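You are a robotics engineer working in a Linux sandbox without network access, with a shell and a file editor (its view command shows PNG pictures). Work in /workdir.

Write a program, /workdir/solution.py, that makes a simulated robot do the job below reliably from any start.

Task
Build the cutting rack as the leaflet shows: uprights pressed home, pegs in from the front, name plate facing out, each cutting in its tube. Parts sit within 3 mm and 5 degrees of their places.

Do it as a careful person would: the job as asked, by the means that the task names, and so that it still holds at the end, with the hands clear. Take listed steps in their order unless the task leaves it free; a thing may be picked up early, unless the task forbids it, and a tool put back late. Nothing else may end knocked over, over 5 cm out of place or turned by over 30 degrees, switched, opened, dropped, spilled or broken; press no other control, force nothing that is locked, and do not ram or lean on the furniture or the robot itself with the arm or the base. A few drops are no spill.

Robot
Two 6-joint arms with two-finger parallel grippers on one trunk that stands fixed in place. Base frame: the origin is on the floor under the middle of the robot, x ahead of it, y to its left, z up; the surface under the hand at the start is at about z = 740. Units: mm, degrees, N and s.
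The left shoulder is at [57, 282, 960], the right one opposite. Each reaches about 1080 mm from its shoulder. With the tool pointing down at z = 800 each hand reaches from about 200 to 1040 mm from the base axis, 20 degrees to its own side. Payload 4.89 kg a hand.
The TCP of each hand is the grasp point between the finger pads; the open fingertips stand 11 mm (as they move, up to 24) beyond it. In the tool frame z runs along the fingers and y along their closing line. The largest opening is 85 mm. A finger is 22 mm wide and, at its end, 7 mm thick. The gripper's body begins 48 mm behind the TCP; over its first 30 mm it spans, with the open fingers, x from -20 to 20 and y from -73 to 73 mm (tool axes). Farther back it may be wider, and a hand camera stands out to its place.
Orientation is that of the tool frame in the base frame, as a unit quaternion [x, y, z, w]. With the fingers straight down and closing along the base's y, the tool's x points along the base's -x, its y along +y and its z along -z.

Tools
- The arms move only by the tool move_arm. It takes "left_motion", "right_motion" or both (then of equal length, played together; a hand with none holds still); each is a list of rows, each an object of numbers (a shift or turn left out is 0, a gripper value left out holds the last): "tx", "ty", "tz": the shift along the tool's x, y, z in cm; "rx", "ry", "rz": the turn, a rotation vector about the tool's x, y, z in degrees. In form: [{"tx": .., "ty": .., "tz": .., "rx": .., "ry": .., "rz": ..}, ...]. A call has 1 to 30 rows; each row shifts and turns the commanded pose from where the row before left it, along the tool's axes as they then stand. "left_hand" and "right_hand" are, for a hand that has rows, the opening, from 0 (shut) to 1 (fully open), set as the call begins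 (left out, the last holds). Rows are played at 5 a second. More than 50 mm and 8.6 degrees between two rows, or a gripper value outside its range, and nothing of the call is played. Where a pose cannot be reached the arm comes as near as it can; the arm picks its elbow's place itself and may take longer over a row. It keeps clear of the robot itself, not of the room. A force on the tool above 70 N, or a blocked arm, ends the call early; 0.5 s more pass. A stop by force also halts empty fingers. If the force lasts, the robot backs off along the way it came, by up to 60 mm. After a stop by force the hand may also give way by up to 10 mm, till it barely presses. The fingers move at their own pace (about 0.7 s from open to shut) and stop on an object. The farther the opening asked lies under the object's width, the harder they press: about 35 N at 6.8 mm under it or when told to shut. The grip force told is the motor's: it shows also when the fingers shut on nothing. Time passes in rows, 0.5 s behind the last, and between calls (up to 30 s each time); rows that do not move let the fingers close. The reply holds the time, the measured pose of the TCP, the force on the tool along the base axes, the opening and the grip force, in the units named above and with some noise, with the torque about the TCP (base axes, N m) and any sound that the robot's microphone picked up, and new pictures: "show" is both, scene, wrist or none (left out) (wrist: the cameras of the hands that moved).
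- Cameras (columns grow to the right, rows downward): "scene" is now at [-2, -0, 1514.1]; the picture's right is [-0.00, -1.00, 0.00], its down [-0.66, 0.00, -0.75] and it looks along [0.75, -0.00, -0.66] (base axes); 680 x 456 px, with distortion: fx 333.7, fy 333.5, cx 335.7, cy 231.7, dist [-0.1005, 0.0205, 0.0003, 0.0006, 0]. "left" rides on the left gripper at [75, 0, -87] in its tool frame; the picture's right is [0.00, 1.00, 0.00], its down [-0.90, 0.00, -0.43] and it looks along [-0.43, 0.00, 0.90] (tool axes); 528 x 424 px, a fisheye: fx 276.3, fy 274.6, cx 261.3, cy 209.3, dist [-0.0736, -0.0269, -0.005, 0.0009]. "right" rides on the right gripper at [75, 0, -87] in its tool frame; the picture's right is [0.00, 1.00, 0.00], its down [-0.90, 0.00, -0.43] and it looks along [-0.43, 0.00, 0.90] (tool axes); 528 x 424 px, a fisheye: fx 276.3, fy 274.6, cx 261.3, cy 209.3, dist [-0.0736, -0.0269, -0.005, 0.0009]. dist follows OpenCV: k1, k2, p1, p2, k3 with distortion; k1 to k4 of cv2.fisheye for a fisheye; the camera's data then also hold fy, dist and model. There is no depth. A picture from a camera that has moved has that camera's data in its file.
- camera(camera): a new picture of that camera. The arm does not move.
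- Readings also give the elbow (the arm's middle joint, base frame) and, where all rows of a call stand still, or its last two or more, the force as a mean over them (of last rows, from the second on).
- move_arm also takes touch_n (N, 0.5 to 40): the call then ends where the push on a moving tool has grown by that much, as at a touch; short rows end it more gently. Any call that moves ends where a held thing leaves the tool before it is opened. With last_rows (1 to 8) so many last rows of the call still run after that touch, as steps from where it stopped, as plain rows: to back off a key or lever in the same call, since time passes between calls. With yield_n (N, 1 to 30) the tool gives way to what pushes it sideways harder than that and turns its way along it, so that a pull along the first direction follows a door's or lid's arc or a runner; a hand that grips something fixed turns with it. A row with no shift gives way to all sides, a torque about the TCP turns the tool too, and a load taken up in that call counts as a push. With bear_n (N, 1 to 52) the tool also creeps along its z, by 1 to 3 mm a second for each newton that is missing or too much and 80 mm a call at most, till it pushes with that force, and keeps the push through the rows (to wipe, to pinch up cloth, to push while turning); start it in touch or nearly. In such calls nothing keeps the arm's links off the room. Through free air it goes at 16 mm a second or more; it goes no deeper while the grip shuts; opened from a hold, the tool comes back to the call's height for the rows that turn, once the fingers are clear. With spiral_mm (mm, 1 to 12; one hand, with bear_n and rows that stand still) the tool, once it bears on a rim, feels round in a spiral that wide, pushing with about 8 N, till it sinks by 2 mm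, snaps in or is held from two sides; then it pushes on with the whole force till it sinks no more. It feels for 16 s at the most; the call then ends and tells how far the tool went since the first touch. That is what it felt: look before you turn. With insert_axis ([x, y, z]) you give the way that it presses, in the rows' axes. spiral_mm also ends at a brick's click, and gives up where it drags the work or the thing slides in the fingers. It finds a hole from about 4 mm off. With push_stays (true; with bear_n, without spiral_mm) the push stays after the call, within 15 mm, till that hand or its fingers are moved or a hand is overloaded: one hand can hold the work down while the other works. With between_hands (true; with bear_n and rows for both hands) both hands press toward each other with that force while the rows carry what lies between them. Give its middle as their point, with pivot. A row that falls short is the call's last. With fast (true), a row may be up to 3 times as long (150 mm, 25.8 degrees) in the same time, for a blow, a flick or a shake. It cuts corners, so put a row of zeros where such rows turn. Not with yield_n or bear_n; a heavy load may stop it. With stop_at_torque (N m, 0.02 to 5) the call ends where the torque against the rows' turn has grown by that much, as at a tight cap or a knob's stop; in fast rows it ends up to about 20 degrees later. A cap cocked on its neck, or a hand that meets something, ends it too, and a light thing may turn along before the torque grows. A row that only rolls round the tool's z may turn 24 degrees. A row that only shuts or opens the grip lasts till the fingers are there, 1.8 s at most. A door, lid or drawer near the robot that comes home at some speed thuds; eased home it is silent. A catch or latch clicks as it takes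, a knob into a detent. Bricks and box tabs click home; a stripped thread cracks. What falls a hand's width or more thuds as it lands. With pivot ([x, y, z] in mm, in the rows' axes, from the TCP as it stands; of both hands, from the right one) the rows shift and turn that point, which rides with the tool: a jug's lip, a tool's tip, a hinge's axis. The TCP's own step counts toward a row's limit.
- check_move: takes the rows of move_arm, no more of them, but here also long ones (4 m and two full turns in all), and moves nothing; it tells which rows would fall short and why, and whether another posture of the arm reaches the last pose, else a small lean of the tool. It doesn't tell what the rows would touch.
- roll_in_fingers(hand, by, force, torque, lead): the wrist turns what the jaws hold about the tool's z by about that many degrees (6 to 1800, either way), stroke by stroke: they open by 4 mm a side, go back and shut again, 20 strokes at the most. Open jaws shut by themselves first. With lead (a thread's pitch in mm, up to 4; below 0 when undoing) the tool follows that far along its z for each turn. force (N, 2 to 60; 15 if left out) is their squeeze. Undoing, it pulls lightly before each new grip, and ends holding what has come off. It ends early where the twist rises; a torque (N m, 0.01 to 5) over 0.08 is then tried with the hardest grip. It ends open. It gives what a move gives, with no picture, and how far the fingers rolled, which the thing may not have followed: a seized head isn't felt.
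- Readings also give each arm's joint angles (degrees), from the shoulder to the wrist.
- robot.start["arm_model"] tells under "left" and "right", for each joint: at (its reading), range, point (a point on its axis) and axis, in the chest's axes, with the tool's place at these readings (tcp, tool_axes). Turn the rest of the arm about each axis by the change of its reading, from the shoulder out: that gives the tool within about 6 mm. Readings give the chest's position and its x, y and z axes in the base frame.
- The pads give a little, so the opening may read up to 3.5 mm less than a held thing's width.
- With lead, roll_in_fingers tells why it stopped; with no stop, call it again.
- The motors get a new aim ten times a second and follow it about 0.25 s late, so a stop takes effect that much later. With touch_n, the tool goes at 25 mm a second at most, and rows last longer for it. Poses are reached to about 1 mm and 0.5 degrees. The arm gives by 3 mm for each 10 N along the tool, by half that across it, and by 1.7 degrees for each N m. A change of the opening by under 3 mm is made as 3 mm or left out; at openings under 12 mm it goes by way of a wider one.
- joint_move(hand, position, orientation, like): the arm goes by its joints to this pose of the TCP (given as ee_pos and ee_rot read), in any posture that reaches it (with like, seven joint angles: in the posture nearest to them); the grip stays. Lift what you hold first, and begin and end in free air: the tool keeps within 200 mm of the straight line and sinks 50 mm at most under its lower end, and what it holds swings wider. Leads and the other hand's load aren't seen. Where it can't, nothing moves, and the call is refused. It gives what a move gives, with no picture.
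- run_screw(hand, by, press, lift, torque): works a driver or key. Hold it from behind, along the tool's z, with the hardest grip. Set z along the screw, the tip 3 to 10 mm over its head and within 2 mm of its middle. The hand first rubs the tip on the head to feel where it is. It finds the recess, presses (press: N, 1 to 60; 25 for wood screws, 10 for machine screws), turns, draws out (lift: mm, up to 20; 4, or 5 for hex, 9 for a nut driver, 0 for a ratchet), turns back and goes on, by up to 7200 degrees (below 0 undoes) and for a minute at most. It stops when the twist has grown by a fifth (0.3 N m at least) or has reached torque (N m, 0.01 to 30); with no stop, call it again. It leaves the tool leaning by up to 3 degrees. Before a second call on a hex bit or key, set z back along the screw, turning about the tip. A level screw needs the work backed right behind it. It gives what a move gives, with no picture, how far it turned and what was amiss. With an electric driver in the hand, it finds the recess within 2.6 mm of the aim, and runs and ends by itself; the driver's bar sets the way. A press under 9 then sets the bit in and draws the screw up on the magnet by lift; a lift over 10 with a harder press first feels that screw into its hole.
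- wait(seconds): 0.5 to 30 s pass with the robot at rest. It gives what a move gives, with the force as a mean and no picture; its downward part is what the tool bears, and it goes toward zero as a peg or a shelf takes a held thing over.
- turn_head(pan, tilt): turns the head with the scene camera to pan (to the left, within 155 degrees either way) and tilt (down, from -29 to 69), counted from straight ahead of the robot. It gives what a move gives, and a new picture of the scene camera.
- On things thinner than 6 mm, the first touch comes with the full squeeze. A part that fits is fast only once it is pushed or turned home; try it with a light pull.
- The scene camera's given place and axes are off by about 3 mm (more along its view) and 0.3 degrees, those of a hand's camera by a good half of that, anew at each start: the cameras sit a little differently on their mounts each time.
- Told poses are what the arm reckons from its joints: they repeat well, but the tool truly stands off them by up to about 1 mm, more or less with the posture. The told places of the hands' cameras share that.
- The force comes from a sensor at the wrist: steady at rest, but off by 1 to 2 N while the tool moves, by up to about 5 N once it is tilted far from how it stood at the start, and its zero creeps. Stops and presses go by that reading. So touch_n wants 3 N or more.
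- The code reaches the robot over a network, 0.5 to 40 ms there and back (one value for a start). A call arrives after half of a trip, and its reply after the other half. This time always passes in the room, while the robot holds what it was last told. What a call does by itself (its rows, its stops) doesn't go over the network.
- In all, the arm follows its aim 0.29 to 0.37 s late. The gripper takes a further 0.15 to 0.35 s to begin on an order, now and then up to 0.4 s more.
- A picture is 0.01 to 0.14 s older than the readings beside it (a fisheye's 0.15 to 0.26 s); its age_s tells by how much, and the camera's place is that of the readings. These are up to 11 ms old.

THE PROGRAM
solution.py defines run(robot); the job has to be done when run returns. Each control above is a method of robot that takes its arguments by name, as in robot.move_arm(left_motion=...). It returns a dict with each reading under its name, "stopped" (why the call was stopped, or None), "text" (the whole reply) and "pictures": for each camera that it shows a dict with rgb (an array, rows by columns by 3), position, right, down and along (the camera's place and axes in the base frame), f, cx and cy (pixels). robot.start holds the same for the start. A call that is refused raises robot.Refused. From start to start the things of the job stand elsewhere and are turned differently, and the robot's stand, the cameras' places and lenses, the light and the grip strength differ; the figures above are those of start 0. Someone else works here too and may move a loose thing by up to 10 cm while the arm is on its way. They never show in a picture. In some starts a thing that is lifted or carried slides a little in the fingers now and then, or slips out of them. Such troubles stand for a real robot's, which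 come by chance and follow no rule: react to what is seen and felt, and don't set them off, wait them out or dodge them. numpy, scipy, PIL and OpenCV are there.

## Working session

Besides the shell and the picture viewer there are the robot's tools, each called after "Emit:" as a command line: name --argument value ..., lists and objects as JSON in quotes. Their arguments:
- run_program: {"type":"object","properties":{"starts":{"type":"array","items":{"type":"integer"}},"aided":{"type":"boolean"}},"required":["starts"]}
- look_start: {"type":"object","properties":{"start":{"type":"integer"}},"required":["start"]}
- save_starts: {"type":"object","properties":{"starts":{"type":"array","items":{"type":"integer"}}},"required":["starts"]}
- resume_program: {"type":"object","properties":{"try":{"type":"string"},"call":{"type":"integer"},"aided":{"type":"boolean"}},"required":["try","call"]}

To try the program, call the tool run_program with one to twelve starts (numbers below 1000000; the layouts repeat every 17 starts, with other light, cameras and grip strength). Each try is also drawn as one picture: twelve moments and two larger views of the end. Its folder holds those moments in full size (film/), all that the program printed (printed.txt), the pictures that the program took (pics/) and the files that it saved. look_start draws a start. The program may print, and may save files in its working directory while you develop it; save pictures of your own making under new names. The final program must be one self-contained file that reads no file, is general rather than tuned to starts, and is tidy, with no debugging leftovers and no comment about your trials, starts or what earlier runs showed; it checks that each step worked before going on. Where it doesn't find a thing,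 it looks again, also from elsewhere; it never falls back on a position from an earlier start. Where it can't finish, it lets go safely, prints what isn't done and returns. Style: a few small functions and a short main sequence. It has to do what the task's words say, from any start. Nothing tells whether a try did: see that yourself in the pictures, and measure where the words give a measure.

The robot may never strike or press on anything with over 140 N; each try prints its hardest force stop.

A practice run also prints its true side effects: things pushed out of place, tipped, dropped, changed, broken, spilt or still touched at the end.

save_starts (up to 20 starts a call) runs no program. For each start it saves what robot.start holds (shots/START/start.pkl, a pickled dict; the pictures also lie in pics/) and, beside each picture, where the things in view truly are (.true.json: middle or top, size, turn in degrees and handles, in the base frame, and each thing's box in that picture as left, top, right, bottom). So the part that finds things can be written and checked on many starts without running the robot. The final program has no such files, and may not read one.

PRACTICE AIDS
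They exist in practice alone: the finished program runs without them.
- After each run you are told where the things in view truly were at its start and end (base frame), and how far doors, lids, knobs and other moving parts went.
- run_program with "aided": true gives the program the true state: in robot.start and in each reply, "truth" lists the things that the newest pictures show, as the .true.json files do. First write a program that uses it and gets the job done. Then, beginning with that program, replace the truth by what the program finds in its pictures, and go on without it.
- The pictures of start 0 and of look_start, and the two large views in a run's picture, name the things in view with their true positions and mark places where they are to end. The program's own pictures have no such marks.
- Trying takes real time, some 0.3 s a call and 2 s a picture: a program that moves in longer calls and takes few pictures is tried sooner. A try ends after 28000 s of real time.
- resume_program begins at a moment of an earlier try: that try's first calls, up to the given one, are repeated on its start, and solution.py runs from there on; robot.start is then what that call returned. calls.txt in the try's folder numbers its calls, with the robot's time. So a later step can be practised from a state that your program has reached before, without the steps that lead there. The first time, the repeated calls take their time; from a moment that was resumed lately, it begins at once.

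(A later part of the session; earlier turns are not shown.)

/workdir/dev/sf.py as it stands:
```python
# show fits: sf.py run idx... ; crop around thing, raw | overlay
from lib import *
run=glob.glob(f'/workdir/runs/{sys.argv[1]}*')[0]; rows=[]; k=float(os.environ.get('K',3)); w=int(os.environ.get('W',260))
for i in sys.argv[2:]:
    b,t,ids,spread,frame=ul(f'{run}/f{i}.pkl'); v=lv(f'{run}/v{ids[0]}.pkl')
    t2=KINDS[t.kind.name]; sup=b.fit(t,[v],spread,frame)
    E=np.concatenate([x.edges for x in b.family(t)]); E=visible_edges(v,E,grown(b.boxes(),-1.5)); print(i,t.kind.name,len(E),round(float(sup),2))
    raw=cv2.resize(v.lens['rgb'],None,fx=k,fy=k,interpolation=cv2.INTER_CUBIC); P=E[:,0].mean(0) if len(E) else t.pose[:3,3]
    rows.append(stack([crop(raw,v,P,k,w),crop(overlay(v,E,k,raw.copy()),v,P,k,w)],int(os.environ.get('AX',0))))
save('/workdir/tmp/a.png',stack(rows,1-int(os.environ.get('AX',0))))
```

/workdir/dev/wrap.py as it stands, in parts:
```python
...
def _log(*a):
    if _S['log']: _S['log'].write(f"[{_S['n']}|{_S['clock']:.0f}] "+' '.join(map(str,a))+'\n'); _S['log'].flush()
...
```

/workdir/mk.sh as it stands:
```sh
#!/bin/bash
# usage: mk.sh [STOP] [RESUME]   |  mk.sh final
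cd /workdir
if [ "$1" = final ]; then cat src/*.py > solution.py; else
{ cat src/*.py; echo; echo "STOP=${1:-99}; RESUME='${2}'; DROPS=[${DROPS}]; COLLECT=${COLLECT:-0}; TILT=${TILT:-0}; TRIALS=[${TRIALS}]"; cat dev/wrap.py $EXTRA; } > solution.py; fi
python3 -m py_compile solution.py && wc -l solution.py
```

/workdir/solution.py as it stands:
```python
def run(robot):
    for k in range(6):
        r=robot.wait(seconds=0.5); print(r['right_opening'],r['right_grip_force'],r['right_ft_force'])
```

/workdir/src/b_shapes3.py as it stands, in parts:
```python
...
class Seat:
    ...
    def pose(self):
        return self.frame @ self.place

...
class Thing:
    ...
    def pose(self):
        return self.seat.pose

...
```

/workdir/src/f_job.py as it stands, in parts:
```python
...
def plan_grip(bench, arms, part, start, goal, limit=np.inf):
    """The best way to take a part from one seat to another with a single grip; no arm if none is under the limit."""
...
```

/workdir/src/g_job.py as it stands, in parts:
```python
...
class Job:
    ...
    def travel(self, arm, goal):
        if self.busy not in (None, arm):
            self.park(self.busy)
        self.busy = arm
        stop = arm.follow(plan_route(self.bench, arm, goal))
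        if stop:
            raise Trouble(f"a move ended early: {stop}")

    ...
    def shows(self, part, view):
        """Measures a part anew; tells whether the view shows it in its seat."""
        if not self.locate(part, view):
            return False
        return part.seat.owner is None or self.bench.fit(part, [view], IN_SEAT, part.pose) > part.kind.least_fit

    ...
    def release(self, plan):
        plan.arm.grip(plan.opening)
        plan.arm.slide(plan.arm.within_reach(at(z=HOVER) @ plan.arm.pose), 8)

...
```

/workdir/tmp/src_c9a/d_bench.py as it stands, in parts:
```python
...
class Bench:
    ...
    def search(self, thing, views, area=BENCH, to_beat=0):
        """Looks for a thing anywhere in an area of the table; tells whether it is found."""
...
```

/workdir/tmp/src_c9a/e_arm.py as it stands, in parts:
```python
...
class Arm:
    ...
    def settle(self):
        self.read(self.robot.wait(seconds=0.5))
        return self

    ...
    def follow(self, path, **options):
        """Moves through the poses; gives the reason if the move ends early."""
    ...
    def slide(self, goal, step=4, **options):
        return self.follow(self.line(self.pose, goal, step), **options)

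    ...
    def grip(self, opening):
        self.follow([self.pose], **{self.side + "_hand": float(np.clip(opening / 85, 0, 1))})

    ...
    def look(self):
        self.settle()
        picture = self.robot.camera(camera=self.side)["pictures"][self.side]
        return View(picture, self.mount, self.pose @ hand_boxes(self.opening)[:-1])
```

Emit:
resume_program --try "045_start212" --call 647

```text
start 212: the program ran to its end; ended at 1015 s after 6 calls; force stops 0; side effects: rack shoot broken; picture: runs/047_start212/film.png
truly, at the start (base frame, mm): rack base middle [866.0, -14.0, 756.0], turned -92.0 degrees; locking peg middle [698.0, 347.0, 749.0], turned -110.0 degrees; locking peg middle [732.0, 450.0, 749.0], turned -112.0 degrees; dark rail middle [715.0, 2.0, 756.0], turned -87.0 degrees; green rail middle [972.0, -9.0, 756.0], turned -85.0 degrees; rooting tube middle [760.0, 267.0, 808.0], turned -93.0 degrees; pothos cutting middle [879.0, -355.0, 812.0], turned -101.0 degrees; rooting tube middle [815.0, 264.0, 808.0], turned -93.0 degrees; inch plant cutting middle [941.0, 431.0, 812.0], turned -55.0 degrees; rooting tube middle [870.0, 261.0, 808.0], turned -93.0 degrees; coleus cutting middle [843.0, 363.0, 812.0], turned -55.0 degrees; rooting tube middle [730.0, -265.0, 808.0], turned -90.0 degrees; pothos cutting middle [997.0, -378.0, 812.0], turned -101.0 degrees; rooting tube middle [785.0, -265.0, 808.0], turned -90.0 degrees; inch plant cutting middle [892.0, 397.0, 812.0], turned -55.0 degrees; rooting tube middle [840.0, -265.0, 808.0], turned -90.0 degrees
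truly, at the end (base frame, mm): rack base middle [866.0, -14.0, 756.0], turned -92.0 degrees; locking peg middle [874.0, 160.0, 851.0], turned -92.0 degrees; locking peg middle [861.0, -189.0, 851.0], turned -92.0 degrees; dark rail middle [870.0, -15.0, 793.0], turned -92.0 degrees; green rail middle [870.0, -15.0, 838.0], turned -92.0 degrees; rooting tube middle [865.0, -144.0, 807.0], turned -92.0 degrees; pothos cutting middle [875.0, 115.0, 864.0], turned -92.0 degrees; rooting tube middle [874.0, 63.0, 807.0], turned -92.0 degrees; inch plant cutting middle [941.0, 431.0, 812.0], turned -55.0 degrees; rooting tube middle [876.0, 115.0, 807.0], turned -92.0 degrees; coleus cutting middle [865.0, -144.0, 864.0], turned -92.0 degrees; rooting tube middle [867.0, -92.0, 807.0], turned -93.0 degrees; pothos cutting middle [997.0, -378.0, 812.0], turned -101.0 degrees; rooting tube middle [869.0, -40.0, 807.0], turned -92.0 degrees; inch plant cutting middle [867.0, -92.0, 864.0], turned -92.0 degrees; rooting tube middle [871.0, 12.0, 807.0], turned -92.0 degrees
25.2 0.0 [-0.2, -1.2, -0.4]
25.2 0.0 [-0.1, -1.1, -0.4]
25.2 0.0 [-0.1, -1.3, -0.4]
25.2 0.0 [-0.2, -1.1, -0.2]
25.2 0.2 [-0.3, -1.2, -0.4]
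25.2 0.0 [-0.1, -1.1, -0.2]
```

```bash
cd /workdir && python3 - <<'EOF'
import glob,re,collections
C=collections.Counter()
for f in sorted(glob.glob('/workdir/runs/0*/log.txt')):
    for l in open(f):
        m=re.search(r'grip (42.0|39.0|40.0|34.0|30.3) -> ([\d.]+) ([\d.]+)',l)
        if m: C[m[3]]+=1
print(sorted(C.items()))
EOF
ls runs | sed -n '25,45p' | tr '\n' ' '; for r in 014 015 016; do for f in runs/$r*/printed.txt; do echo "## $f"; head -30 $f | cut -c1-200; done; done
```

```text
[('0.0', 709), ('0.1', 787), ('0.2', 92), ('0.3', 3), ('0.5', 1), ('23.1', 1), ('24.6', 1), ('25.0', 1), ('25.7', 1), ('26.8', 1), ('27.4', 2), ('28.2', 1), ('33.1', 1), ('35.3', 1), ('36.7', 1), ('37.6', 1), ('38.1', 1)]
018_start1 018_start2 018_start3 018_start4 018_start5 018_start6 019_start4 020_start6 021_start10 021_start11 021_start12 021_start13 021_start14 021_start7 021_start8 021_start9 022_start13 023_start10 023_start11 023_start13 023_start15 ## runs/014_start0/printed.txt
## runs/015_start0/printed.txt
## runs/016_start0/printed.txt
```

```bash
cd /workdir && ls -d runs/01[3-7]*; for r in 014 015 016 017; do for f in runs/$r*/log.txt; do echo "## $f"; grep 'grip \|EXP\|exp' $f | head -34 | sed -e 's/ F \[.*\]//' -e 's/|[0-9]*\]//' -e 's/  */ /g' | cut -c1-60 | paste - - -; done; done; ls dev/exp*; cat dev/exp1.py | head -30
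```

```text
runs/013_start0
runs/014_start0
runs/015_start0
runs/016_start0
runs/017_start0
## runs/014_start0/log.txt
[365 r grip 36.0 -> 36.0 0.1 	[372 r grip 29.2 -> 28.8 0.1 	[374 r grip 36.0 -> 36.0 0.0 
[375 r grip 28.8 -> 28.8 0.0 	[377 r grip 36.0 -> 36.0 0.0 	[378 r grip 28.4 -> 28.8 0.1 
[380 r grip 36.0 -> 36.0 0.0 	[381 r grip 28.0 -> 28.0 0.0 	[383 r grip 36.0 -> 36.0 0.1 
[384 r grip 27.6 -> 28.0 0.1 	[386 r grip 36.0 -> 36.0 0.1 	[387 r grip 27.2 -> 27.2 0.7 
[389 r grip 36.0 -> 36.0 0.1 	[390 r grip 26.8 -> 27.2 0.6 	[392 r grip 36.0 -> 36.0 0.1 
[393 r grip 26.4 -> 26.4 0.7 	[395 r grip 36.0 -> 36.4 0.0 	[396 r grip 26.0 -> 25.2 2.2 
[398 r grip 36.0 -> 35.6 0.0 	[399 r grip 25.6 -> 26.0 0.0 stopped in row 1 (right hand): 	[401 r grip 36.0 -> 36.0 0.0 
## runs/015_start0/log.txt
[365 r grip 35.0 -> 34.8 0.1 	[372 r grip 27.6 -> 28.0 0.1 	[388 r grip 35.0 -> 34.8 0.1 
[393 r grip 35.0 -> 34.8 0.1 	[400 r grip 27.2 -> 27.2 0.3 	[416 r grip 35.0 -> 34.8 0.0 
[421 r grip 35.0 -> 34.8 0.0 	[428 r grip 26.6 -> 27.2 0.6 	[444 r grip 35.0 -> 35.2 0.1 
[450 l grip 35.0 -> 34.8 0.0 	[457 l grip 27.4 -> 27.6 0.1 	[473 l grip 35.0 -> 34.8 0.1 
[478 l grip 35.0 -> 34.8 0.0 	[485 l grip 26.9 -> 27.2 0.9 	[501 l grip 35.0 -> 34.8 0.0 
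## runs/016_start0/log.txt
[395 r grip 35.0 -> 34.8 0.0 	[443 r grip 35.0 -> 35.2 0.1 	[459 r grip 35.0 -> 35.2 0.1 
[464 r grip 35.0 -> 35.2 0.0 	[480 r grip 35.0 -> 35.6 0.0 	[485 r grip 35.0 -> 35.6 0.1 
[501 r grip 35.0 -> 34.8 0.1 	[507 l grip 35.0 -> 34.8 0.0 	[523 l grip 35.0 -> 34.8 0.1 
[528 l grip 35.0 -> 34.8 0.0 	[544 l grip 35.0 -> 35.2 0.0 	
## runs/017_start0/log.txt
[365 r grip 42.0 -> 41.6 0.1 	[372 r grip 26.3 -> 27.2 0.9 	[385 r grip 42.0 -> 42.0 0.1 
[391 l grip 42.0 -> 41.6 0.1 	[398 l grip 26.3 -> 26.8 0.3 	[402 l grip 30.3 -> 30.0 0.0 
[403 l grip 25.6 -> 24.4 2.1 		
dev/exp1.py
dev/exp2.py
dev/exp3.py
dev/exp4.py

def _sway(arm,part,by,amp,step,**o):
    n=4*int(np.ceil(norm(by)/step/4)); c=at(*part.pose[:3,3])
    path=[pose(by*(i+1)/n)@c@at(yaw=amp*(1,0,-1,0)[i%4])@inv(c)@arm.pose for i in range(n)]
    return arm.follow(path,**o)
def _exp(j,plan,part,seat):
    if part.kind is not GREEN_RAIL: return _lower(j,plan,part,seat)
    arm=plan.arm
    try:
      for y,amp,dx,dy,dyaw in TRIALS:
        s=Seat(None,seat.pose@at(dx,dy,0,dyaw),(0,0,40))
        for allowed in np.geomspace(0.5,2,10):
            if abs(s.exit@s.pose@part.kind.boxes-part.boxes)[:,:2].sum(2).max()<allowed: break
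            arm.slide(entrance(part,s),touch_n=12)
        before=part.seat.place; p0=arm.pose; arm.settle(); F0=np.array(_S['rep'][arm.side+'_ft_force']+_S['rep'][arm.side+'_torque'])
        r=_sway(arm,part,to_go(part,s)+27.5*Z,amp,0.5,yield_n=y,touch_n=12)
        arm.settle(); F=np.array(_S['rep'][arm.side+'_ft_force']+_S['rep'][arm.side+'_torque'])-F0
        j.check_hold(plan,part,arm.look())
        piv=rotvec(inv(before)@part.seat.place)[0]
        _log(f'TRIAL y {y} amp {amp} err {dx} {dy} {dyaw} pivot {piv:.2f} off',_p(inv(seat.pose)@part.pose),'F',F[:3],np.round(F[3:],2).tolist(),(r or '')[:20])
        arm.shift(22*Z,2)
        j.check_hold(plan,part,arm.look())
        _log('  out',_p(inv(seat.pose)@part.pose))
        arm.slide(entrance(part,s))
    except Trouble: pass
    _S['stop']=1; Arm.follow=lambda *a,**k:None
    raise KeyboardInterrupt
_lower=Job.lower_in; Job.lower_in=_exp
```

```bash
cd /workdir && for r in 015 016; do echo "## $r"; grep -v 'block sup\|base sup\|tube sup\|cutting sup\|touch_n=12\|touch_n=6\|grip 35\|STEP' runs/$r*/log.txt | sed -e 's/ F \[.*\] T[-0-9.]*//' -e 's/|[0-9]*\]//' -e 's/  */ /g' -e 's/fit[0-9]* v[0-9]* cutting //' | cut -c1-75 | head -56 | paste - -; done; grep -n 'def clasp' -A14 runs/016*/solution.py | head -30; grep -n 'def grip' -A16 runs/016*/solution.py | head -30
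```

```text
## 015
[363 ===== pothos 27.6	[371 rel 0.1 0.5 25.1 / -127.55 126.92 0.08
[372 r grip 27.6 -> 28.0 0.1 F [-0.7, -0.4, 1.1] 	[373 gripped 28.0 0.1 [-0.6, -0.1, 1.3]
[374 later 28.0 0.1 [-0.3, -0.3, 0.5]	[376 up8 28.0 0.0 [0.2, -0.2, 0.1]
[378 up74 28.0 0.0 [0.5, 0.6, 0.7]	[383 carried 28.0 0.1 [-0.4, -0.4, 1.6]
[386 r move touch_n=4 err [-0.3 0.3 -0.8] 0.1deg F [-1.1, 0.5, 0.6] 27.6 	[387 down 27.6 0.1 [-0.9, 0.3, -0.1]
[391 ===== coleus 27.2	[399 rel 0.4 0.3 25.3 / -127.29 126.94 -0.10
[400 r grip 27.2 -> 27.2 0.3 F [-0.3, -0.6, 1.1] 	[401 gripped 27.2 0.1 [-0.3, -0.4, 1.1]
[402 later 27.2 0.6 [-0.3, -0.4, 1.4]	[404 up8 27.2 0.5 [-0.5, -0.5, 0.3]
[406 up74 27.2 0.6 [-0.8, 0.3, 0.1]	[411 carried 27.2 0.6 [-0.6, -0.2, 0.0]
[414 r move touch_n=4 err [-0.9 -0.1 -0.6] 0.3deg F [-0.8, 0.6, 2.1] 27.2 	[415 down 27.2 0.2 [-0.9, 0.1, 1.5]
[419 ===== pothos 26.6	[427 rel 0.4 0.3 26.0 / -127.03 126.94 0.00
[428 r grip 26.6 -> 27.2 0.6 F [-0.8, -0.4, 0.0] 	[429 gripped 27.2 0.7 [-1.0, -0.5, 0.5]
[430 later 27.2 0.3 [-0.5, -0.5, 0.3]	[432 up8 27.2 0.8 [-0.3, 0.3, 0.7]
[434 up74 27.2 1.3 [-0.4, -0.5, 1.1]	[439 carried 27.2 0.6 [-0.6, -0.3, 1.3]
[442 r move touch_n=4 err [-0.1 -0.1 -0.3] 0.0deg F [0.6, -0.7, 2.6] 27.2 	[443 down 27.2 0.4 [0.7, -0.9, 2.0]
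[447 ===== coleus 27.4	[456 rel -0.5 0.5 25.1 / -127.03 127.05 -0.22
[457 l grip 27.4 -> 27.6 0.1 F [0.0, -0.8, 0.9] 	[458 gripped 27.6 0.0 [0.0, -0.3, 0.8]
[459 later 27.6 0.0 [-0.2, -1.0, 0.7]	[461 up8 27.6 0.1 [0.1, -0.4, -0.1]
[463 up74 27.6 0.1 [-0.1, -0.1, -0.7]	[468 carried 27.6 0.0 [-0.5, 0.0, -0.2]
[471 l move touch_n=4 err [ 0.2 -0.4 -0.4] 0.0deg F [0.0, -0.7, 0.7] 27.6 	[472 down 27.6 0.1 [-0.1, -0.6, 0.8]
[476 ===== inch plant 26.9	[484 rel -0.7 0.4 25.3 / -127.43 126.66 0.09
[485 l grip 26.9 -> 27.2 0.9 F [0.2, -0.1, 0.5] 	[486 gripped 27.2 0.7 [-0.1, -0.3, 0.5]
[487 later 27.2 0.3 [-0.2, -0.1, 0.5]	[489 up8 27.2 0.3 [-0.7, -0.7, -0.9]
[491 up74 27.2 0.7 [0.3, -0.8, -0.4]	[494 !! | ['heard: thud']
[496 carried 26.8 0.1 [-0.8, -0.1, -0.1]	[499 l move touch_n=4 err [-0.6 -0.4 -0.5] 0.0deg F [-0.6, -0.7, 1.0] 26.8 
[500 down 26.8 0.0 [-0.8, -0.8, 0.7]	[504 END real 177
## 016
[393 X air 28.0:28.0 27.8:28.0 27.6:28.0 27.4:28.0 27.2:26.8 27.0:26.8 26.8	[399 X tube 25.0 24.8/0.2 24.8/0.3 24.8/0.2
[403 X tube 24.8 24.8/0.1 24.8/0.4 24.8/0.2	[407 X tube 24.6 24.8/0.0 24.8/0.0 24.8/0.0
[411 X tube 24.4 24.8/2.6 24.8/2.9 24.8/2.3	[415 X tube 24.2 24.8/0.6 24.8/0.6 24.8/0.2
[419 X tube 24.0 24.8/2.7 24.8/2.6 24.8/2.7	[423 X tube 23.8 24.8/3.3 24.8/3.2 24.8/3.3
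[427 X tube 23.6 24.8/16.0 24.8/34.1 24.8/33.8	[431 X tube 23.4 24.8/20.2 24.8/20.2 24.8/19.8
[435 X tube 23.2 24.8/20.1 24.8/20.4 24.8/20.1	[439 X tube 23.0 24.8/20.4 24.8/20.3 24.8/20.2
[456 X right pothos 26.4 26.4/0.3 26.4/0.6 26.4/1.1 26.4/0.2 26.4/0.7 26.4/	[477 X right coleus 26.1 26.4/1.1 26.4/0.1 26.4/0.1 26.4/0.3 26.4/0.8 26.4/
[498 X right pothos 25.8 26.0/1.2 26.0/1.1 26.0/1.0 26.0/1.0 26.0/1.4 26.0/	[520 X left coleus 26.5 27.2/0.2 27.2/0.6 27.2/0.6 27.2/0.4 27.2/0.5 27.2/0
[541 X left inch plant 26.1 26.4/0.9 26.4/0.3 26.4/0.9 26.4/0.5 26.4/1.3 26	[547 END real 248
153:def grips(width, centres, yaws, depths, pitches, leans=(0,)):
154-    """Ways to hold a part, each (cost, width, tool pose in the part's frame).
155-
156-    The pads meet the part at a centre (x, y, z, cost), that deep from their tips. Pitch turns
157-    the tool about its closing line; lean tilts that line.
158-    """
159-    ways = []
160-    for (*centre, cost), yaw, depth, pitch, lean in product(centres, yaws, depths, pitches, leans):
161-        tool = at(*centre, yaw) @ DOWN @ pose(rotvec=(lean, 0, 0)) @ pose(rotvec=(0, pitch, 0))
162-        cost += (lean / 5) ** 2 + (max(depths) - depth) / 3
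163-        ways.append((cost, width, tool @ at(z=depth - fingertip(width))))
164-    return ways
165-
166-
167-def fingertip(opening):
168-    """How far the fingertips stand beyond the TCP."""
169-    return np.sqrt(57 ** 2 - (opening / 2 - 5.7) ** 2) - 32.5
--
658:    def grip(self, opening):
659-        self.follow([self.pose], **{self.side + "_hand": float(np.clip(opening / 85, 0, 1))})
660-
661-    def look(self):
662-        self.read(self.robot.wait(seconds=0.5))
663-        picture = self.robot.camera(camera=self.side)["pictures"][self.side]
664-        return View(picture, self.mount, self.pose @ hand_boxes(self.opening)[:-1])
665-
666-
667-# ---------------------------------------------------------------- planning
668-
669-@dataclass
```

```bash
cd /workdir && cat > dev/exp5.py <<'EOF'

def _b(j):
    rng=np.random.default_rng(1)
    for part in j.bench.all(CUTTING):
        plan=plan_grip(j.bench,j.arms,part,part.seat,part.seat); arm=plan.arm
        if not arm: continue
        j.travel(arm,at(z=HOVER)@part.pose@plan.tool); arm.grip(42); j.shows(part,arm.look())
        arm.slide(part.pose@plan.tool,touch_n=6); j.shows(part,arm.look()); out=[]; last=None
        for ask in [26.7]*2+[26.5]*2+[26.3]*8+[26.2]*4+[26.1]*4+[26.0]*4+[25.9]*3+[25.8]*3+[25.7]*3:
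            arm.slide(pose(rng.normal(size=3)*(.3,.3,.6))@part.pose@plan.tool)
            r=arm.follow([arm.pose],**{arm.side+'_hand':ask/85}); o=arm.opening
            out.append((f'[{ask}]' if ask!=last else '')+f'{round((o-26)*10)}'+('*' if arm.grip_force>1.7 else '')+('!' if r else '')); last=ask
            gone=r and max(arm.settle().grip_force for _ in range(4))<.25
            arm.grip(42)
            if gone: out.append('DENT'); break
        _log('X',arm.side[0],'tilt %.0f'%np.degrees(np.arccos(-(part.pose@plan.tool)[2,2])),*out)
        j.release(plan)
Job.build=_b
EOF
EXTRA=dev/exp5.py ./mk.sh
```

```text
1545 solution.py
```

Emit:
run_program --starts '[212,13,25]'

```text
start 212: the program ran to its end; ended at 883 s after 698 calls; force stops 0; side effects: none; picture: runs/048_start212/film.png
truly, at the start (base frame, mm): rack base middle [866.0, -14.0, 756.0], turned -92.0 degrees; locking peg middle [698.0, 347.0, 749.0], turned -110.0 degrees; locking peg middle [732.0, 450.0, 749.0], turned -112.0 degrees; dark rail middle [715.0, 2.0, 756.0], turned -87.0 degrees; green rail middle [972.0, -9.0, 756.0], turned -85.0 degrees; rooting tube middle [760.0, 267.0, 808.0], turned -93.0 degrees; pothos cutting middle [879.0, -355.0, 812.0], turned -101.0 degrees; rooting tube middle [815.0, 264.0, 808.0], turned -93.0 degrees; inch plant cutting middle [941.0, 431.0, 812.0], turned -55.0 degrees; rooting tube middle [870.0, 261.0, 808.0], turned -93.0 degrees; coleus cutting middle [843.0, 363.0, 812.0], turned -55.0 degrees; rooting tube middle [730.0, -265.0, 808.0], turned -90.0 degrees; pothos cutting middle [997.0, -378.0, 812.0], turned -101.0 degrees; rooting tube middle [785.0, -265.0, 808.0], turned -90.0 degrees; inch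 plant cutting middle [892.0, 397.0, 812.0], turned -55.0 degrees; rooting tube middle [840.0, -265.0, 808.0], turned -90.0 degrees
truly, at the end (base frame, mm): rack base middle [866.0, -14.0, 756.0], turned -92.0 degrees; locking peg middle [698.0, 347.0, 749.0], turned -110.0 degrees; locking peg middle [732.0, 450.0, 749.0], turned -112.0 degrees; dark rail middle [715.0, 2.0, 756.0], turned -87.0 degrees; green rail middle [972.0, -9.0, 756.0], turned -85.0 degrees; rooting tube middle [760.0, 267.0, 808.0], turned -93.0 degrees; pothos cutting middle [879.0, -354.0, 812.0], turned -100.0 degrees; rooting tube middle [815.0, 264.0, 808.0], turned -93.0 degrees; inch plant cutting middle [942.0, 430.0, 812.0], turned -55.0 degrees; rooting tube middle [870.0, 261.0, 808.0], turned -93.0 degrees; coleus cutting middle [842.0, 363.0, 812.0], turned -56.0 degrees; rooting tube middle [730.0, -265.0, 808.0], turned -90.0 degrees; pothos cutting middle [997.0, -377.0, 812.0], turned -101.0 degrees; rooting tube middle [785.0, -265.0, 808.0], turned -90.0 degrees; inch plant cutting middle [892.0, 397.0, 812.0], turned -57.0 degrees; rooting tube middle [840.0, -265.0, 808.0], turned -90.0 degrees
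The rack is built.

start 13: the program ran to its end; ended at 806 s after 672 calls; force stops 0; side effects: none; picture: runs/048_start13/film.png
truly, at the start (base frame, mm): rack base middle [835.0, 8.0, 756.0], turned -93.0 degrees; locking peg middle [725.0, 343.0, 749.0], turned -103.0 degrees; locking peg middle [739.0, 433.0, 749.0], turned -83.0 degrees; dark rail middle [734.0, 11.0, 756.0], turned -88.0 degrees; green rail middle [978.0, -16.0, 756.0], turned -88.0 degrees; rooting tube middle [730.0, 265.0, 808.0], turned -90.0 degrees; pothos cutting middle [880.0, -361.0, 812.0], turned -105.0 degrees; rooting tube middle [785.0, 265.0, 808.0], turned -90.0 degrees; inch plant cutting middle [975.0, 417.0, 812.0], turned -66.0 degrees; rooting tube middle [840.0, 265.0, 808.0], turned -90.0 degrees; coleus cutting middle [865.0, 369.0, 812.0], turned -66.0 degrees; rooting tube middle [728.0, -271.0, 808.0], turned -89.0 degrees; pothos cutting middle [996.0, -392.0, 812.0], turned -105.0 degrees; rooting tube middle [783.0, -270.0, 808.0], turned -89.0 degrees; inch plant cutting middle [920.0, 393.0, 812.0], turned -66.0 degrees; rooting tube middle [837.0, -268.0, 808.0], turned -89.0 degrees
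truly, at the end (base frame, mm): rack base middle [835.0, 8.0, 756.0], turned -93.0 degrees; locking peg middle [725.0, 343.0, 749.0], turned -103.0 degrees; locking peg middle [739.0, 433.0, 749.0], turned -83.0 degrees; dark rail middle [734.0, 11.0, 756.0], turned -88.0 degrees; green rail middle [978.0, -16.0, 756.0], turned -88.0 degrees; rooting tube middle [730.0, 265.0, 808.0], turned -90.0 degrees; pothos cutting middle [880.0, -362.0, 812.0], turned -102.0 degrees; rooting tube middle [785.0, 265.0, 808.0], turned -90.0 degrees; inch plant cutting middle [976.0, 417.0, 812.0], turned -66.0 degrees; rooting tube middle [840.0, 265.0, 808.0], turned -90.0 degrees; coleus cutting middle [866.0, 370.0, 812.0], turned -67.0 degrees; rooting tube middle [728.0, -271.0, 808.0], turned -89.0 degrees; pothos cutting middle [996.0, -391.0, 812.0], turned -104.0 degrees; rooting tube middle [783.0, -270.0, 808.0], turned -89.0 degrees; inch plant cutting middle [922.0, 394.0, 812.0], turned -66.0 degrees; rooting tube middle [837.0, -268.0, 808.0], turned -89.0 degrees
The rack is built.

start 25: the program ran to its end; ended at 868 s after 697 calls; force stops 0; side effects: none; picture: runs/048_start25/film.png
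truly, at the start (base frame, mm): rack base middle [866.0, -14.0, 756.0], turned -92.0 degrees; locking peg middle [698.0, 347.0, 749.0], turned -110.0 degrees; locking peg middle [732.0, 451.0, 749.0], turned -112.0 degrees; dark rail middle [715.0, 2.0, 756.0], turned -87.0 degrees; green rail middle [972.0, -8.0, 756.0], turned -85.0 degrees; rooting tube middle [760.0, 267.0, 808.0], turned -93.0 degrees; pothos cutting middle [879.0, -354.0, 812.0], turned -101.0 degrees; rooting tube middle [815.0, 264.0, 808.0], turned -93.0 degrees; inch plant cutting middle [941.0, 431.0, 812.0], turned -55.0 degrees; rooting tube middle [870.0, 261.0, 808.0], turned -93.0 degrees; coleus cutting middle [842.0, 363.0, 812.0], turned -55.0 degrees; rooting tube middle [730.0, -265.0, 808.0], turned -90.0 degrees; pothos cutting middle [997.0, -377.0, 812.0], turned -101.0 degrees; rooting tube middle [785.0, -265.0, 808.0], turned -90.0 degrees; inch plant cutting middle [892.0, 397.0, 812.0], turned -55.0 degrees; rooting tube middle [840.0, -265.0, 808.0], turned -90.0 degrees
truly, at the end (base frame, mm): rack base middle [866.0, -14.0, 756.0], turned -92.0 degrees; locking peg middle [698.0, 347.0, 749.0], turned -110.0 degrees; locking peg middle [732.0, 451.0, 749.0], turned -112.0 degrees; dark rail middle [715.0, 2.0, 756.0], turned -87.0 degrees; green rail middle [972.0, -8.0, 756.0], turned -85.0 degrees; rooting tube middle [760.0, 267.0, 808.0], turned -93.0 degrees; pothos cutting middle [880.0, -354.0, 812.0], turned -100.0 degrees; rooting tube middle [815.0, 264.0, 808.0], turned -93.0 degrees; inch plant cutting middle [942.0, 431.0, 812.0], turned -57.0 degrees; rooting tube middle [870.0, 261.0, 808.0], turned -93.0 degrees; coleus cutting middle [842.0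, 363.0, 812.0], turned -56.0 degrees; rooting tube middle [730.0, -265.0, 808.0], turned -90.0 degrees; pothos cutting middle [997.0, -376.0, 812.0], turned -100.0 degrees; rooting tube middle [785.0, -265.0, 808.0], turned -90.0 degrees; inch plant cutting middle [892.0, 397.0, 812.0], turned -55.0 degrees; rooting tube middle [840.0, -265.0, 808.0], turned -90.0 degrees
The rack is built.
```

```bash
cd /workdir && grep -h ' X ' runs/048*/log.txt | sed 's/^[^X]*X //'
```

```text
r tilt 0 [26.7]14 14 [26.5]2 2 [26.3]10 10 -2 2 2 10 10 10 [26.2]-2 2 2 10 [26.1]-2 -2 2 2 [26.0]10 -2 -2 2 [25.9]2 -2 -2 [25.8]-2 -17 10 [25.7]-2 -2 -13
r tilt 0 [26.7]10 10 [26.5]10 14 [26.3]2 2 10 10 14 2 2 10 [26.2]10 -2 2 2 [26.1]10 10 -2 2 [26.0]2 10 10 -2 [25.9]2 2 2 [25.8]-2 -2 2 [25.7]2 -5 -2
r tilt 28 [26.7]14 10 [26.5]14 2 [26.3]10 14 2 10 14 2 10 14 [26.2]2 10 -2 2 [26.1]10 2 10 10 [26.0]2 10 -2 2 [25.9]-13* -2 2 [25.8]10 -2 2 [25.7]-2 2 -17*
l tilt 0 [26.7]14 14 [26.5]2 10 [26.3]10 14 2 2 10 10 10 -2 [26.2]2 2 10 10 [26.1]2 2 10 10 [26.0]-2 2 2 10 [25.9]-2 -2 2 [25.8]-13* -2 -2 [25.7]-17* -5 -2
l tilt 0 [26.7]14 14 [26.5]2 10 [26.3]10 -2 2 2 10 10 -2 2 [26.2]2 10 10 -2 [26.1]2 2 10 10 [26.0]-2 2 2! DENT
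l tilt 14 [26.7]10 10 [26.5]14 14 [26.3]2 10 10 14 2 2 10 10 [26.2]2 10 10 -2 [26.1]2 2 10 10 [26.0]-2 -2 2 2 [25.9]-2 -2 2 [25.8]-13* -2 -2 [25.7]-17 -5 -2
r tilt 0 [26.7]4 7 [26.5]7 7 [26.3]1 4 4 7 7 7 1 4 [26.2]4 7 7 1 [26.1]4 4 7 7 [26.0]1 1 4 4 [25.9]1 1 1 [25.8]4 4 1 [25.7]1 -11* 1
r tilt 0 [26.7]7 7 [26.5]13 13 [26.3]4 4 7 7 13 1 4 7 [26.2]7 7 1 4 [26.1]4 7 7 1 [26.0]4 4 7 7 [25.9]1 1 4 [25.8]4 1 1 [25.7]1 4 -5
r tilt 28 [26.7]7 7 [26.5]13 7 [26.3]4 4 7 4 4 7 7 13 [26.2]4 7 7 1 [26.1]4 7 1 4 [26.0]7 1 4 7 [25.9]1 4 7 [25.8]1 4 7 [25.7]1 4 -5
l tilt 0 [26.7]13 13 [26.5]4 4 [26.3]7 7 1 4 4 7 7 7 [26.2]1 4 4 7 [26.1]7 1 4 4 [26.0]4 7 1 1 [25.9]4 4 7 [25.8]1 1 1 [25.7]-17* -5 1
l tilt 0 [26.7]7 13 [26.5]13 4 [26.3]4 7 7 7 1 4 4 7 [26.2]7 1 1 4 [26.1]4 7 7 1 [26.0]4 4 4 7 [25.9]1 1 4 [25.8]4 7 1 [25.7]1 1 4
l tilt 0 [26.7]4 7 [26.5]7 7 [26.3]1 4 4 7 7 7 7 1 [26.2]4 4 4 7 [26.1]1 1 4 4 [26.0]7 1 1 4 [25.9]4 4 7 [25.8]1 1 4 [25.7]-5 1 1
l tilt 0 [26.7]14 14 [26.5]2 2 [26.3]10 10 10 -2 2 2 2 10 [26.2]10 -2 -2 2 [26.1]2 10 10 -2 [26.0]-2 2 2 10 [25.9]-5 -2 -2 [25.8]2 -13* 10 [25.7]-2 -2 -17
l tilt 0 [26.7]14 14 [26.5]2 2 [26.3]10 10 10 -2 2 2 10 10 [26.2]10 -2 2 2 [26.1]2 10 10 -2 [26.0]2 2 2 10 [25.9]-2 -2 -2 [25.8]-17 -13* 2 [25.7]-2 -2 -17
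l tilt 0 [26.7]14 14 [26.5]2 10 [26.3]10 10 -2 2 2 2 10 10 [26.2]-2 2 2 2 [26.1]10 10 -2 -2 [26.0]2 2 10 -2 [25.9]-2 2 2 [25.8]2 -2 -2 [25.7]-17* -5 -2
r tilt 0 [26.7]14 14 [26.5]2 2 [26.3]10 10 10 -2 2 2 2 10 [26.2]10 -2 2 2 [26.1]2 10 10 -2 [26.0]-2 2 2 2 [25.9]-2 -2 -2 [25.8]2 2 2 [25.7]-5 -2 -2
r tilt 0 [26.7]14 14 [26.5]2 2 [26.3]10 10 10 -2 2 2 2 10 [26.2]10 -2 -2 2 [26.1]2 10 10 -2 [26.0]-2 2 2 2 [25.9]-5 -2 -2 [25.8]2 2 2 [25.7]-5 -2 -2
r tilt 28 [26.7]10 10 [26.5]10 14 [26.3]2 2 10 2 2 2 2 10 [26.2]10 10 10 10 [26.1]-2 2 10 2 [26.0]10 -2 2 2 [25.9]10 -2 2 [25.8]2 -5 -2 [25.7]2 2 -2
```

```bash
cd /workdir && export OMP_NUM_THREADS=1 OPENBLAS_NUM_THREADS=1; sed -n '/=== STEP 16 /,$p' runs/045_start208/log.txt | sed -e 's/|[0-9]*\]//' -e 's/  */ /g' | tail -26 | cut -c1-150; echo; sed -n '/=== STEP 13 /,$p' runs/045_start204/log.txt | sed -e 's/|[0-9]*\]//' -e 's/  */ /g' | head -48 | tail -30 | cut -c1-150
```

```text
[721 l move touch_n=12 err [0.1 0.4 0.8] 0.28yaw F [-1.1, -0.1, -0.3] T0.02 26.5 
[723 l move touch_n=5 err [ 0.3 -0.2 0.1] -0.32yaw F [-0.9, 0.2, -0.1] T0.02 26.5 
[725 fit471 v725 cutting HELD sup 0.44 d 0.0 -0.0 0.0 / 0.00 0.00 -0.00
[725 fit472 v725 cutting HELD sup 0.59 d -0.1 0.0 -3.3 / -0.00 -0.01 0.00
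[725 fit473 v725 cutting HELD sup 0.68 d -0.1 0.0 -2.4 / 0.00 0.01 0.00
[725 fit474 v725 base sup 0.74 d 0.3 -0.1 0.0 / 0.00 0.00 -0.04 at 778.7 84.8 -0.06
[725 fit475 v725 tube sup 1.00 d 0.0 0.0 -0.0 / -0.08 0.07 -0.00
[726 l move touch_n=5 err [0. 0.6 0.2] 0.00yaw F [-1.2, -0.5, 0.0] T0.00 26.5 
[728 fit476 v728 cutting HELD sup 0.61 d 0.0 0.0 0.0 / 0.00 0.00 -0.00
[728 fit477 v728 cutting HELD sup 0.52 d -0.1 0.1 -4.5 / -0.00 0.01 0.00
[728 fit478 v728 cutting HELD sup 0.43 d -0.0 0.1 -0.5 / 0.00 0.02 0.00
[728 fit479 v728 base sup 0.69 d -0.2 -0.2 0.0 / 0.00 0.00 -0.05 at 778.5 84.6 -0.10
[728 fit480 v728 tube sup 0.00 d -0.0 -0.0 0.0 / 0.00 -0.00 0.00
[729 l grip 42.0 -> 42.3 0.0 F [-1.1, -0.9, 0.2] 
[732 fit481 v732 base sup 0.69 d -0.1 0.1 -0.0 / 0.00 0.00 -0.07 at 778.4 84.7 -0.17
[732 fit482 v732 cutting sup 0.22 d 0.0 -0.0 0.0 / 0.00 -0.00 0.00
[735 fit483 v735 base sup 0.73 d -0.2 0.1 0.0 / 0.00 0.00 -0.00 at 778.2 84.9 -0.17
[735 fit484 v735 cutting sup 0.36 d 0.1 0.0 0.0 / 0.00 0.01 0.00
[735 TROUBLE in place : the cutting is not seen in its place
[735 RECOVER cutting
[736 l grip 42.0 -> 42.3 0.1 F [-0.8, 0.1, -1.1] 
[740 fit485 v740 base sup 0.75 d -0.2 0.2 0.0 / 0.00 0.00 0.01 at 778.1 85.1 -0.16
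[740 fit486 v740 base sup 0.73 d 0.0 0.1 0.0 / 0.00 0.00 0.00 at 778.1 85.1 -0.16
[740 fit487 v740 cutting sup 0.32 d -0.0 0.1 -0.0 / -0.02 -0.04 0.00
[740 TROUBLE in recover : a cutting has fallen
[741 END real 1615

[568 fit394 v568 tube sup 0.98 d 0.0 -0.1 -0.1 / 0.29 0.11 0.00
[569 r move touch_n=12 err [ 0.2 -0.2 -0.3] 0.29yaw F [0.6, 0.1, -0.3] T0.02 26.0 
[570 r move touch_n=12 err [ 0.1 -0.1 -0.1] -0.25yaw F [0.4, 0.2, -0.2] T0.02 26.0 
[571 r move touch_n=5 err [-1. 0.1 -0.4] -0.00yaw F [0.7, 0.6, 0.4] T0.02 26.0 
[573 fit395 v573 cutting HELD sup 0.80 d 0.0 -0.1 0.0 / 0.00 0.00 0.00
[573 fit396 v573 cutting HELD sup 0.73 d -0.1 -0.0 0.4 / -0.00 -0.01 -0.00
[573 fit397 v573 cutting HELD sup 0.73 d -0.1 -0.0 0.1 / -0.00 -0.01 -0.00
[573 fit398 v573 base sup 0.81 d 0.3 -0.0 -0.0 / 0.00 0.00 -0.28 at 847.0 56.3 -3.04
[573 fit399 v573 tube sup 0.67 d -0.0 -0.2 -0.0 / 0.70 -0.01 0.00
[574 r grip 42.0 -> 42.0 0.0 F [0.8, 0.5, 0.2] 
[577 fit400 v577 base sup 0.77 d -0.5 0.0 -0.0 / 0.00 0.00 0.29 at 846.6 56.4 -2.74
[577 fit401 v577 cutting sup 0.71 d -0.0 0.2 0.1 / -0.10 -0.02 -0.00
[577 PICK cutting pothos [847. -24.4 868.1] left cost 4.4 w 28 o 42 at [-0.4 2.2 25.4] z [0.03, -0.23, -0.97] yaw -83 spare 32
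[580 l grip 42.0 -> 42.0 0.1 F [-0.6, 0.2, 0.5] 
[582 fit402 v582 base sup 0.72 d -0.7 -0.2 0.0 / 0.00 0.00 0.25 at 845.8 56.1 -2.50
[582 fit403 v582 cutting sup 0.19 d -0.0 -0.0 0.0 / -0.00 0.00 0.00
[582 TROUBLE in pick : the cutting is not where it was
[582 RECOVER cutting
[583 l grip 42.0 -> 42.0 0.0 F [-1.1, -0.1, 0.9] 
[588 fit404 v588 base sup 0.80 d 0.3 -0.3 0.0 / 0.00 0.00 -0.17 at 846.1 55.8 -2.67
[588 fit405 v588 base sup 0.80 d -0.0 -0.0 0.0 / 0.00 0.00 -0.00 at 846.1 55.8 -2.67
[588 fit406 v588 cutting sup 0.47 d -0.1 -0.1 -0.0 / 0.00 -0.05 -0.00
[588 RECOVERED tube 846.6 -25.0 868.1 / 0.64 -0.25 -2.82
[588 PICK cutting pothos [846.6 -25. 868.1] left cost 4.3 w 28 o 42 at [-0.4 2.2 25.4] z [0.03, -0.23, -0.97] yaw -83 spare 32
[591 l grip 42.0 -> 42.0 0.1 F [-0.7, 1.1, 0.8] 
[593 fit407 v593 base sup 0.70 d -0.6 0.4 0.0 / 0.00 0.00 0.16 at 845.5 56.2 -2.51
[593 fit408 v593 cutting sup 0.28 d -0.2 0.1 -0.0 / -0.04 -0.05 0.00
[595 l move touch_n=6 err [-0.2 -0.4 0. ] -0.11yaw F [-0.7, 0.8, 0.5] T0.02 42.0 
[597 fit409 v597 base sup 0.71 d 0.1 0.0 0.0 / 0.00 0.00 0.19 at 845.5 56.3 -2.33
[597 fit410 v597 cutting sup 0.41 d -0.1 0.2 -0.1 / -0.11 -0.04 0.00
```

```bash
cd /workdir/dev && export OMP_NUM_THREADS=1 OPENBLAS_NUM_THREADS=1; sed -n '/=== STEP 16 /,$p' ../runs/045_start208/log.txt | sed -e 's/|[0-9]*\]//' -e 's/  */ /g' | head -22 | cut -c1-130; K=3 W=140 python3 sf.py 045_start208 466 471 473 476 482 484
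```

```text
[698 === STEP 16 cutting (resume call 698) real 1556
[698 PICK cutting inch plant [775.4 512.7 815. ] left cost 2.9 w 28 o 42 at [-0. 0. 27.4] z [0.0, -0.0, -1.0] yaw -70 spare 187
[701 l grip 42.0 -> 42.3 0.0 F [-1.1, 0.0, -0.2] 
[703 fit459 v703 cutting block sup 0.80 d -0.3 -0.2 0.0 / 0.00 0.00 -0.06 at 775.1 512.4 19.45
[703 fit460 v703 cutting sup 0.56 d -0.2 -0.1 0.0 / 0.02 -0.10 0.01
[705 l move touch_n=6 err [ 0.5 -0.3 -0.6] -0.23yaw F [-0.8, -0.4, 0.0] T0.02 42.3 
[707 fit461 v707 cutting block sup 0.89 d -0.2 0.2 0.0 / 0.00 0.00 0.10 at 774.9 512.6 19.54
[707 fit462 v707 cutting sup 0.78 d -0.0 -0.1 0.0 / 0.05 -0.04 -0.01
[709 l grip 26.3 -> 26.9 0.6 F [-0.7, -0.1, -0.3] 
[713 l move touch_n=25 err [-0.3 0.7 -0.5] 0.00yaw F [-0.4, -0.7, -0.4] T0.00 26.5 
[715 fit463 v715 cutting HELD sup 0.44 d -0.0 -0.1 -0.0 / 0.00 0.00 -0.00
[715 fit464 v715 cutting HELD sup 0.44 d 0.0 0.0 2.0 / 0.00 0.01 -0.00
[715 fit465 v715 cutting HELD sup 0.33 d -0.0 0.0 0.5 / 0.00 0.00 -0.00
[715 PLACE cutting [784.4 7. 866.9]
[719 fit466 v719 cutting HELD sup 0.56 d 0.0 0.1 0.0 / -0.00 -0.00 0.00
[719 fit467 v719 cutting HELD sup 0.61 d -0.1 0.0 -1.8 / -0.00 0.01 0.00
[719 fit468 v719 cutting HELD sup 0.61 d -0.0 -0.0 -0.2 / -0.00 -0.00 0.00
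[719 fit469 v719 base sup 0.78 d -0.8 -0.1 0.0 / 0.00 0.00 0.23 at 778.4 84.8 -0.02
[719 fit470 v719 tube sup 1.00 d 0.0 0.0 0.0 / -0.02 0.04 -0.00
[720 l move touch_n=12 err [ 0. 0.2 -0.2] -0.61yaw F [-1.0, -0.1, -0.3] T0.01 26.5 
[721 l move touch_n=12 err [0.1 0.4 0.8] 0.28yaw F [-1.1, -0.1, -0.3] T0.02 26.5 
[723 l move touch_n=5 err [ 0.3 -0.2 0.1] -0.32yaw F [-0.9, 0.2, -0.1] T0.02 26.5 
466 cutting 36 0.56
471 cutting 34 0.44
473 cutting 34 0.68
476 cutting 34 0.61
482 cutting 37 0.22
484 cutting 28 0.36
```

View /workdir/tmp/a.png

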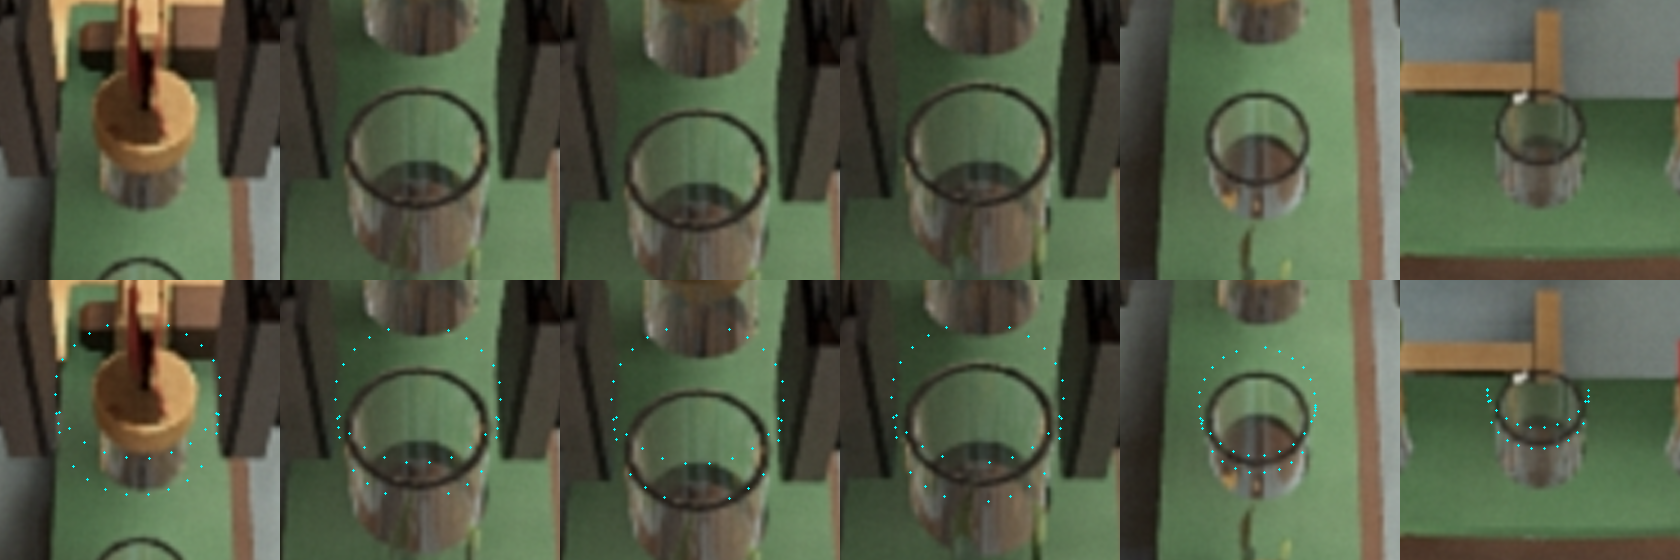

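```bash
cd /workdir && cat > solution.py <<'EOF'
def run(robot):
    def show(r,t):
        c=[x for x in r.get('truth',[]) if 'inch' in x.get('name','')]
        print(t,r['left_opening'],r['left_grip_force'],r['left_ft_force'][2],r['stopped'],[x['middle'] for x in c if x['middle'][0]<800][:1])
    show(robot.start,'start')
    for k in range(8):
        r=robot.move_arm(left_motion=[{'tz':-.39}]*2,touch_n=25,show='wrist'); show(r,k)
EOF
```

```text
(no output)
```

Emit:
resume_program --try "045_start208" --call 712 --aided true

```text
start 208: the program crashed; ended at 1080 s after 0 calls; force stops 0; side effects: rack shoot is still touched; picture: runs/049_start208/film.png
truly, at the start (base frame, mm): rack base middle [779.0, 85.0, 756.0], turned -90.0 degrees; locking peg middle [617.0, 441.0, 749.0], turned -91.0 degrees; locking peg middle [606.0, 504.0, 749.0], turned -37.0 degrees; dark rail middle [655.0, 90.0, 756.0], turned -91.0 degrees; green rail middle [882.0, 107.0, 756.0], turned -90.0 degrees; rooting tube middle [629.0, 357.0, 808.0], turned -88.0 degrees; pothos cutting middle [715.0, -334.0, 812.0], turned -58.0 degrees; rooting tube middle [684.0, 359.0, 808.0], turned -88.0 degrees; inch plant cutting middle [832.0, 533.0, 812.0], turned -71.0 degrees; rooting tube middle [739.0, 361.0, 808.0], turned -88.0 degrees; coleus cutting middle [719.0, 493.0, 812.0], turned -71.0 degrees; rooting tube middle [620.0, -164.0, 808.0], turned -91.0 degrees; pothos cutting middle [816.0, -270.0, 812.0], turned -58.0 degrees; rooting tube middle [675.0, -166.0, 808.0], turned -91.0 degrees; inch plant cutting middle [776.0, 513.0, 812.0], turned -71.0 degrees; rooting tube middle [730.0, -167.0, 808.0], turned -91.0 degrees
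truly, at the end (base frame, mm): rack base middle [779.0, 85.0, 756.0], turned -90.0 degrees; locking peg middle [782.0, 260.0, 851.0], turned -90.0 degrees; locking peg middle [781.0, -90.0, 851.0], turned -90.0 degrees; dark rail middle [784.0, 85.0, 793.0], turned -90.0 degrees; green rail middle [784.0, 85.0, 838.0], turned -90.0 degrees; rooting tube middle [784.0, -45.0, 807.0], turned -89.0 degrees; pothos cutting middle [784.0, 215.0, 864.0], turned -90.0 degrees; rooting tube middle [784.0, 162.0, 807.0], turned -90.0 degrees; inch plant cutting middle [832.0, 533.0, 812.0], turned -71.0 degrees; rooting tube middle [784.0, 214.0, 807.0], turned -90.0 degrees; coleus cutting middle [784.0, -44.0, 864.0], turned -89.0 degrees; rooting tube middle [785.0, 7.0, 807.0], turned -90.0 degrees; pothos cutting middle [783.0, 59.0, 864.0], turned -90.0 degrees; rooting tube middle [784.0, 59.0, 807.0], turned -90.0 degrees; inch plant cutting middle [775.0, 513.0, 812.0], turned -71.0 degrees; rooting tube middle [784.0, 110.0, 807.0], turned -90.0 degrees
Traceback (most recent call last):
  File "solution.py", line 5, in run
    show(robot.start,'start')
    ~~~~^^^^^^^^^^^^^^^^^^^^^
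  File "solution.py", line 4, in show
    print(t,r['left_opening'],r['left_grip_force'],r['left_ft_force'][2],r['stopped'],[x['middle'] for x in c if x['middle'][0]<800][:1])
                                                                                                                 ~^^^^^^^^^^
KeyError: 'middle'
```

```bash
cd /workdir && cat > solution.py <<'EOF'
def run(robot):
    def show(r,t):
        c=[[v for k,v in x.items() if 'middle' in k or 'top' in k] for x in r.get('truth',[]) if 'inch' in x.get('name','')]
        print(t,r['left_opening'],r['left_grip_force'],r['left_ft_force'][2],r['stopped'],c[-1:])
    show(robot.start,'start')
    for k in range(8):
        r=robot.move_arm(left_motion=[{'tz':-.39}]*2,touch_n=25,show='wrist'); show(r,k)
EOF
```

```text
(no output)
```

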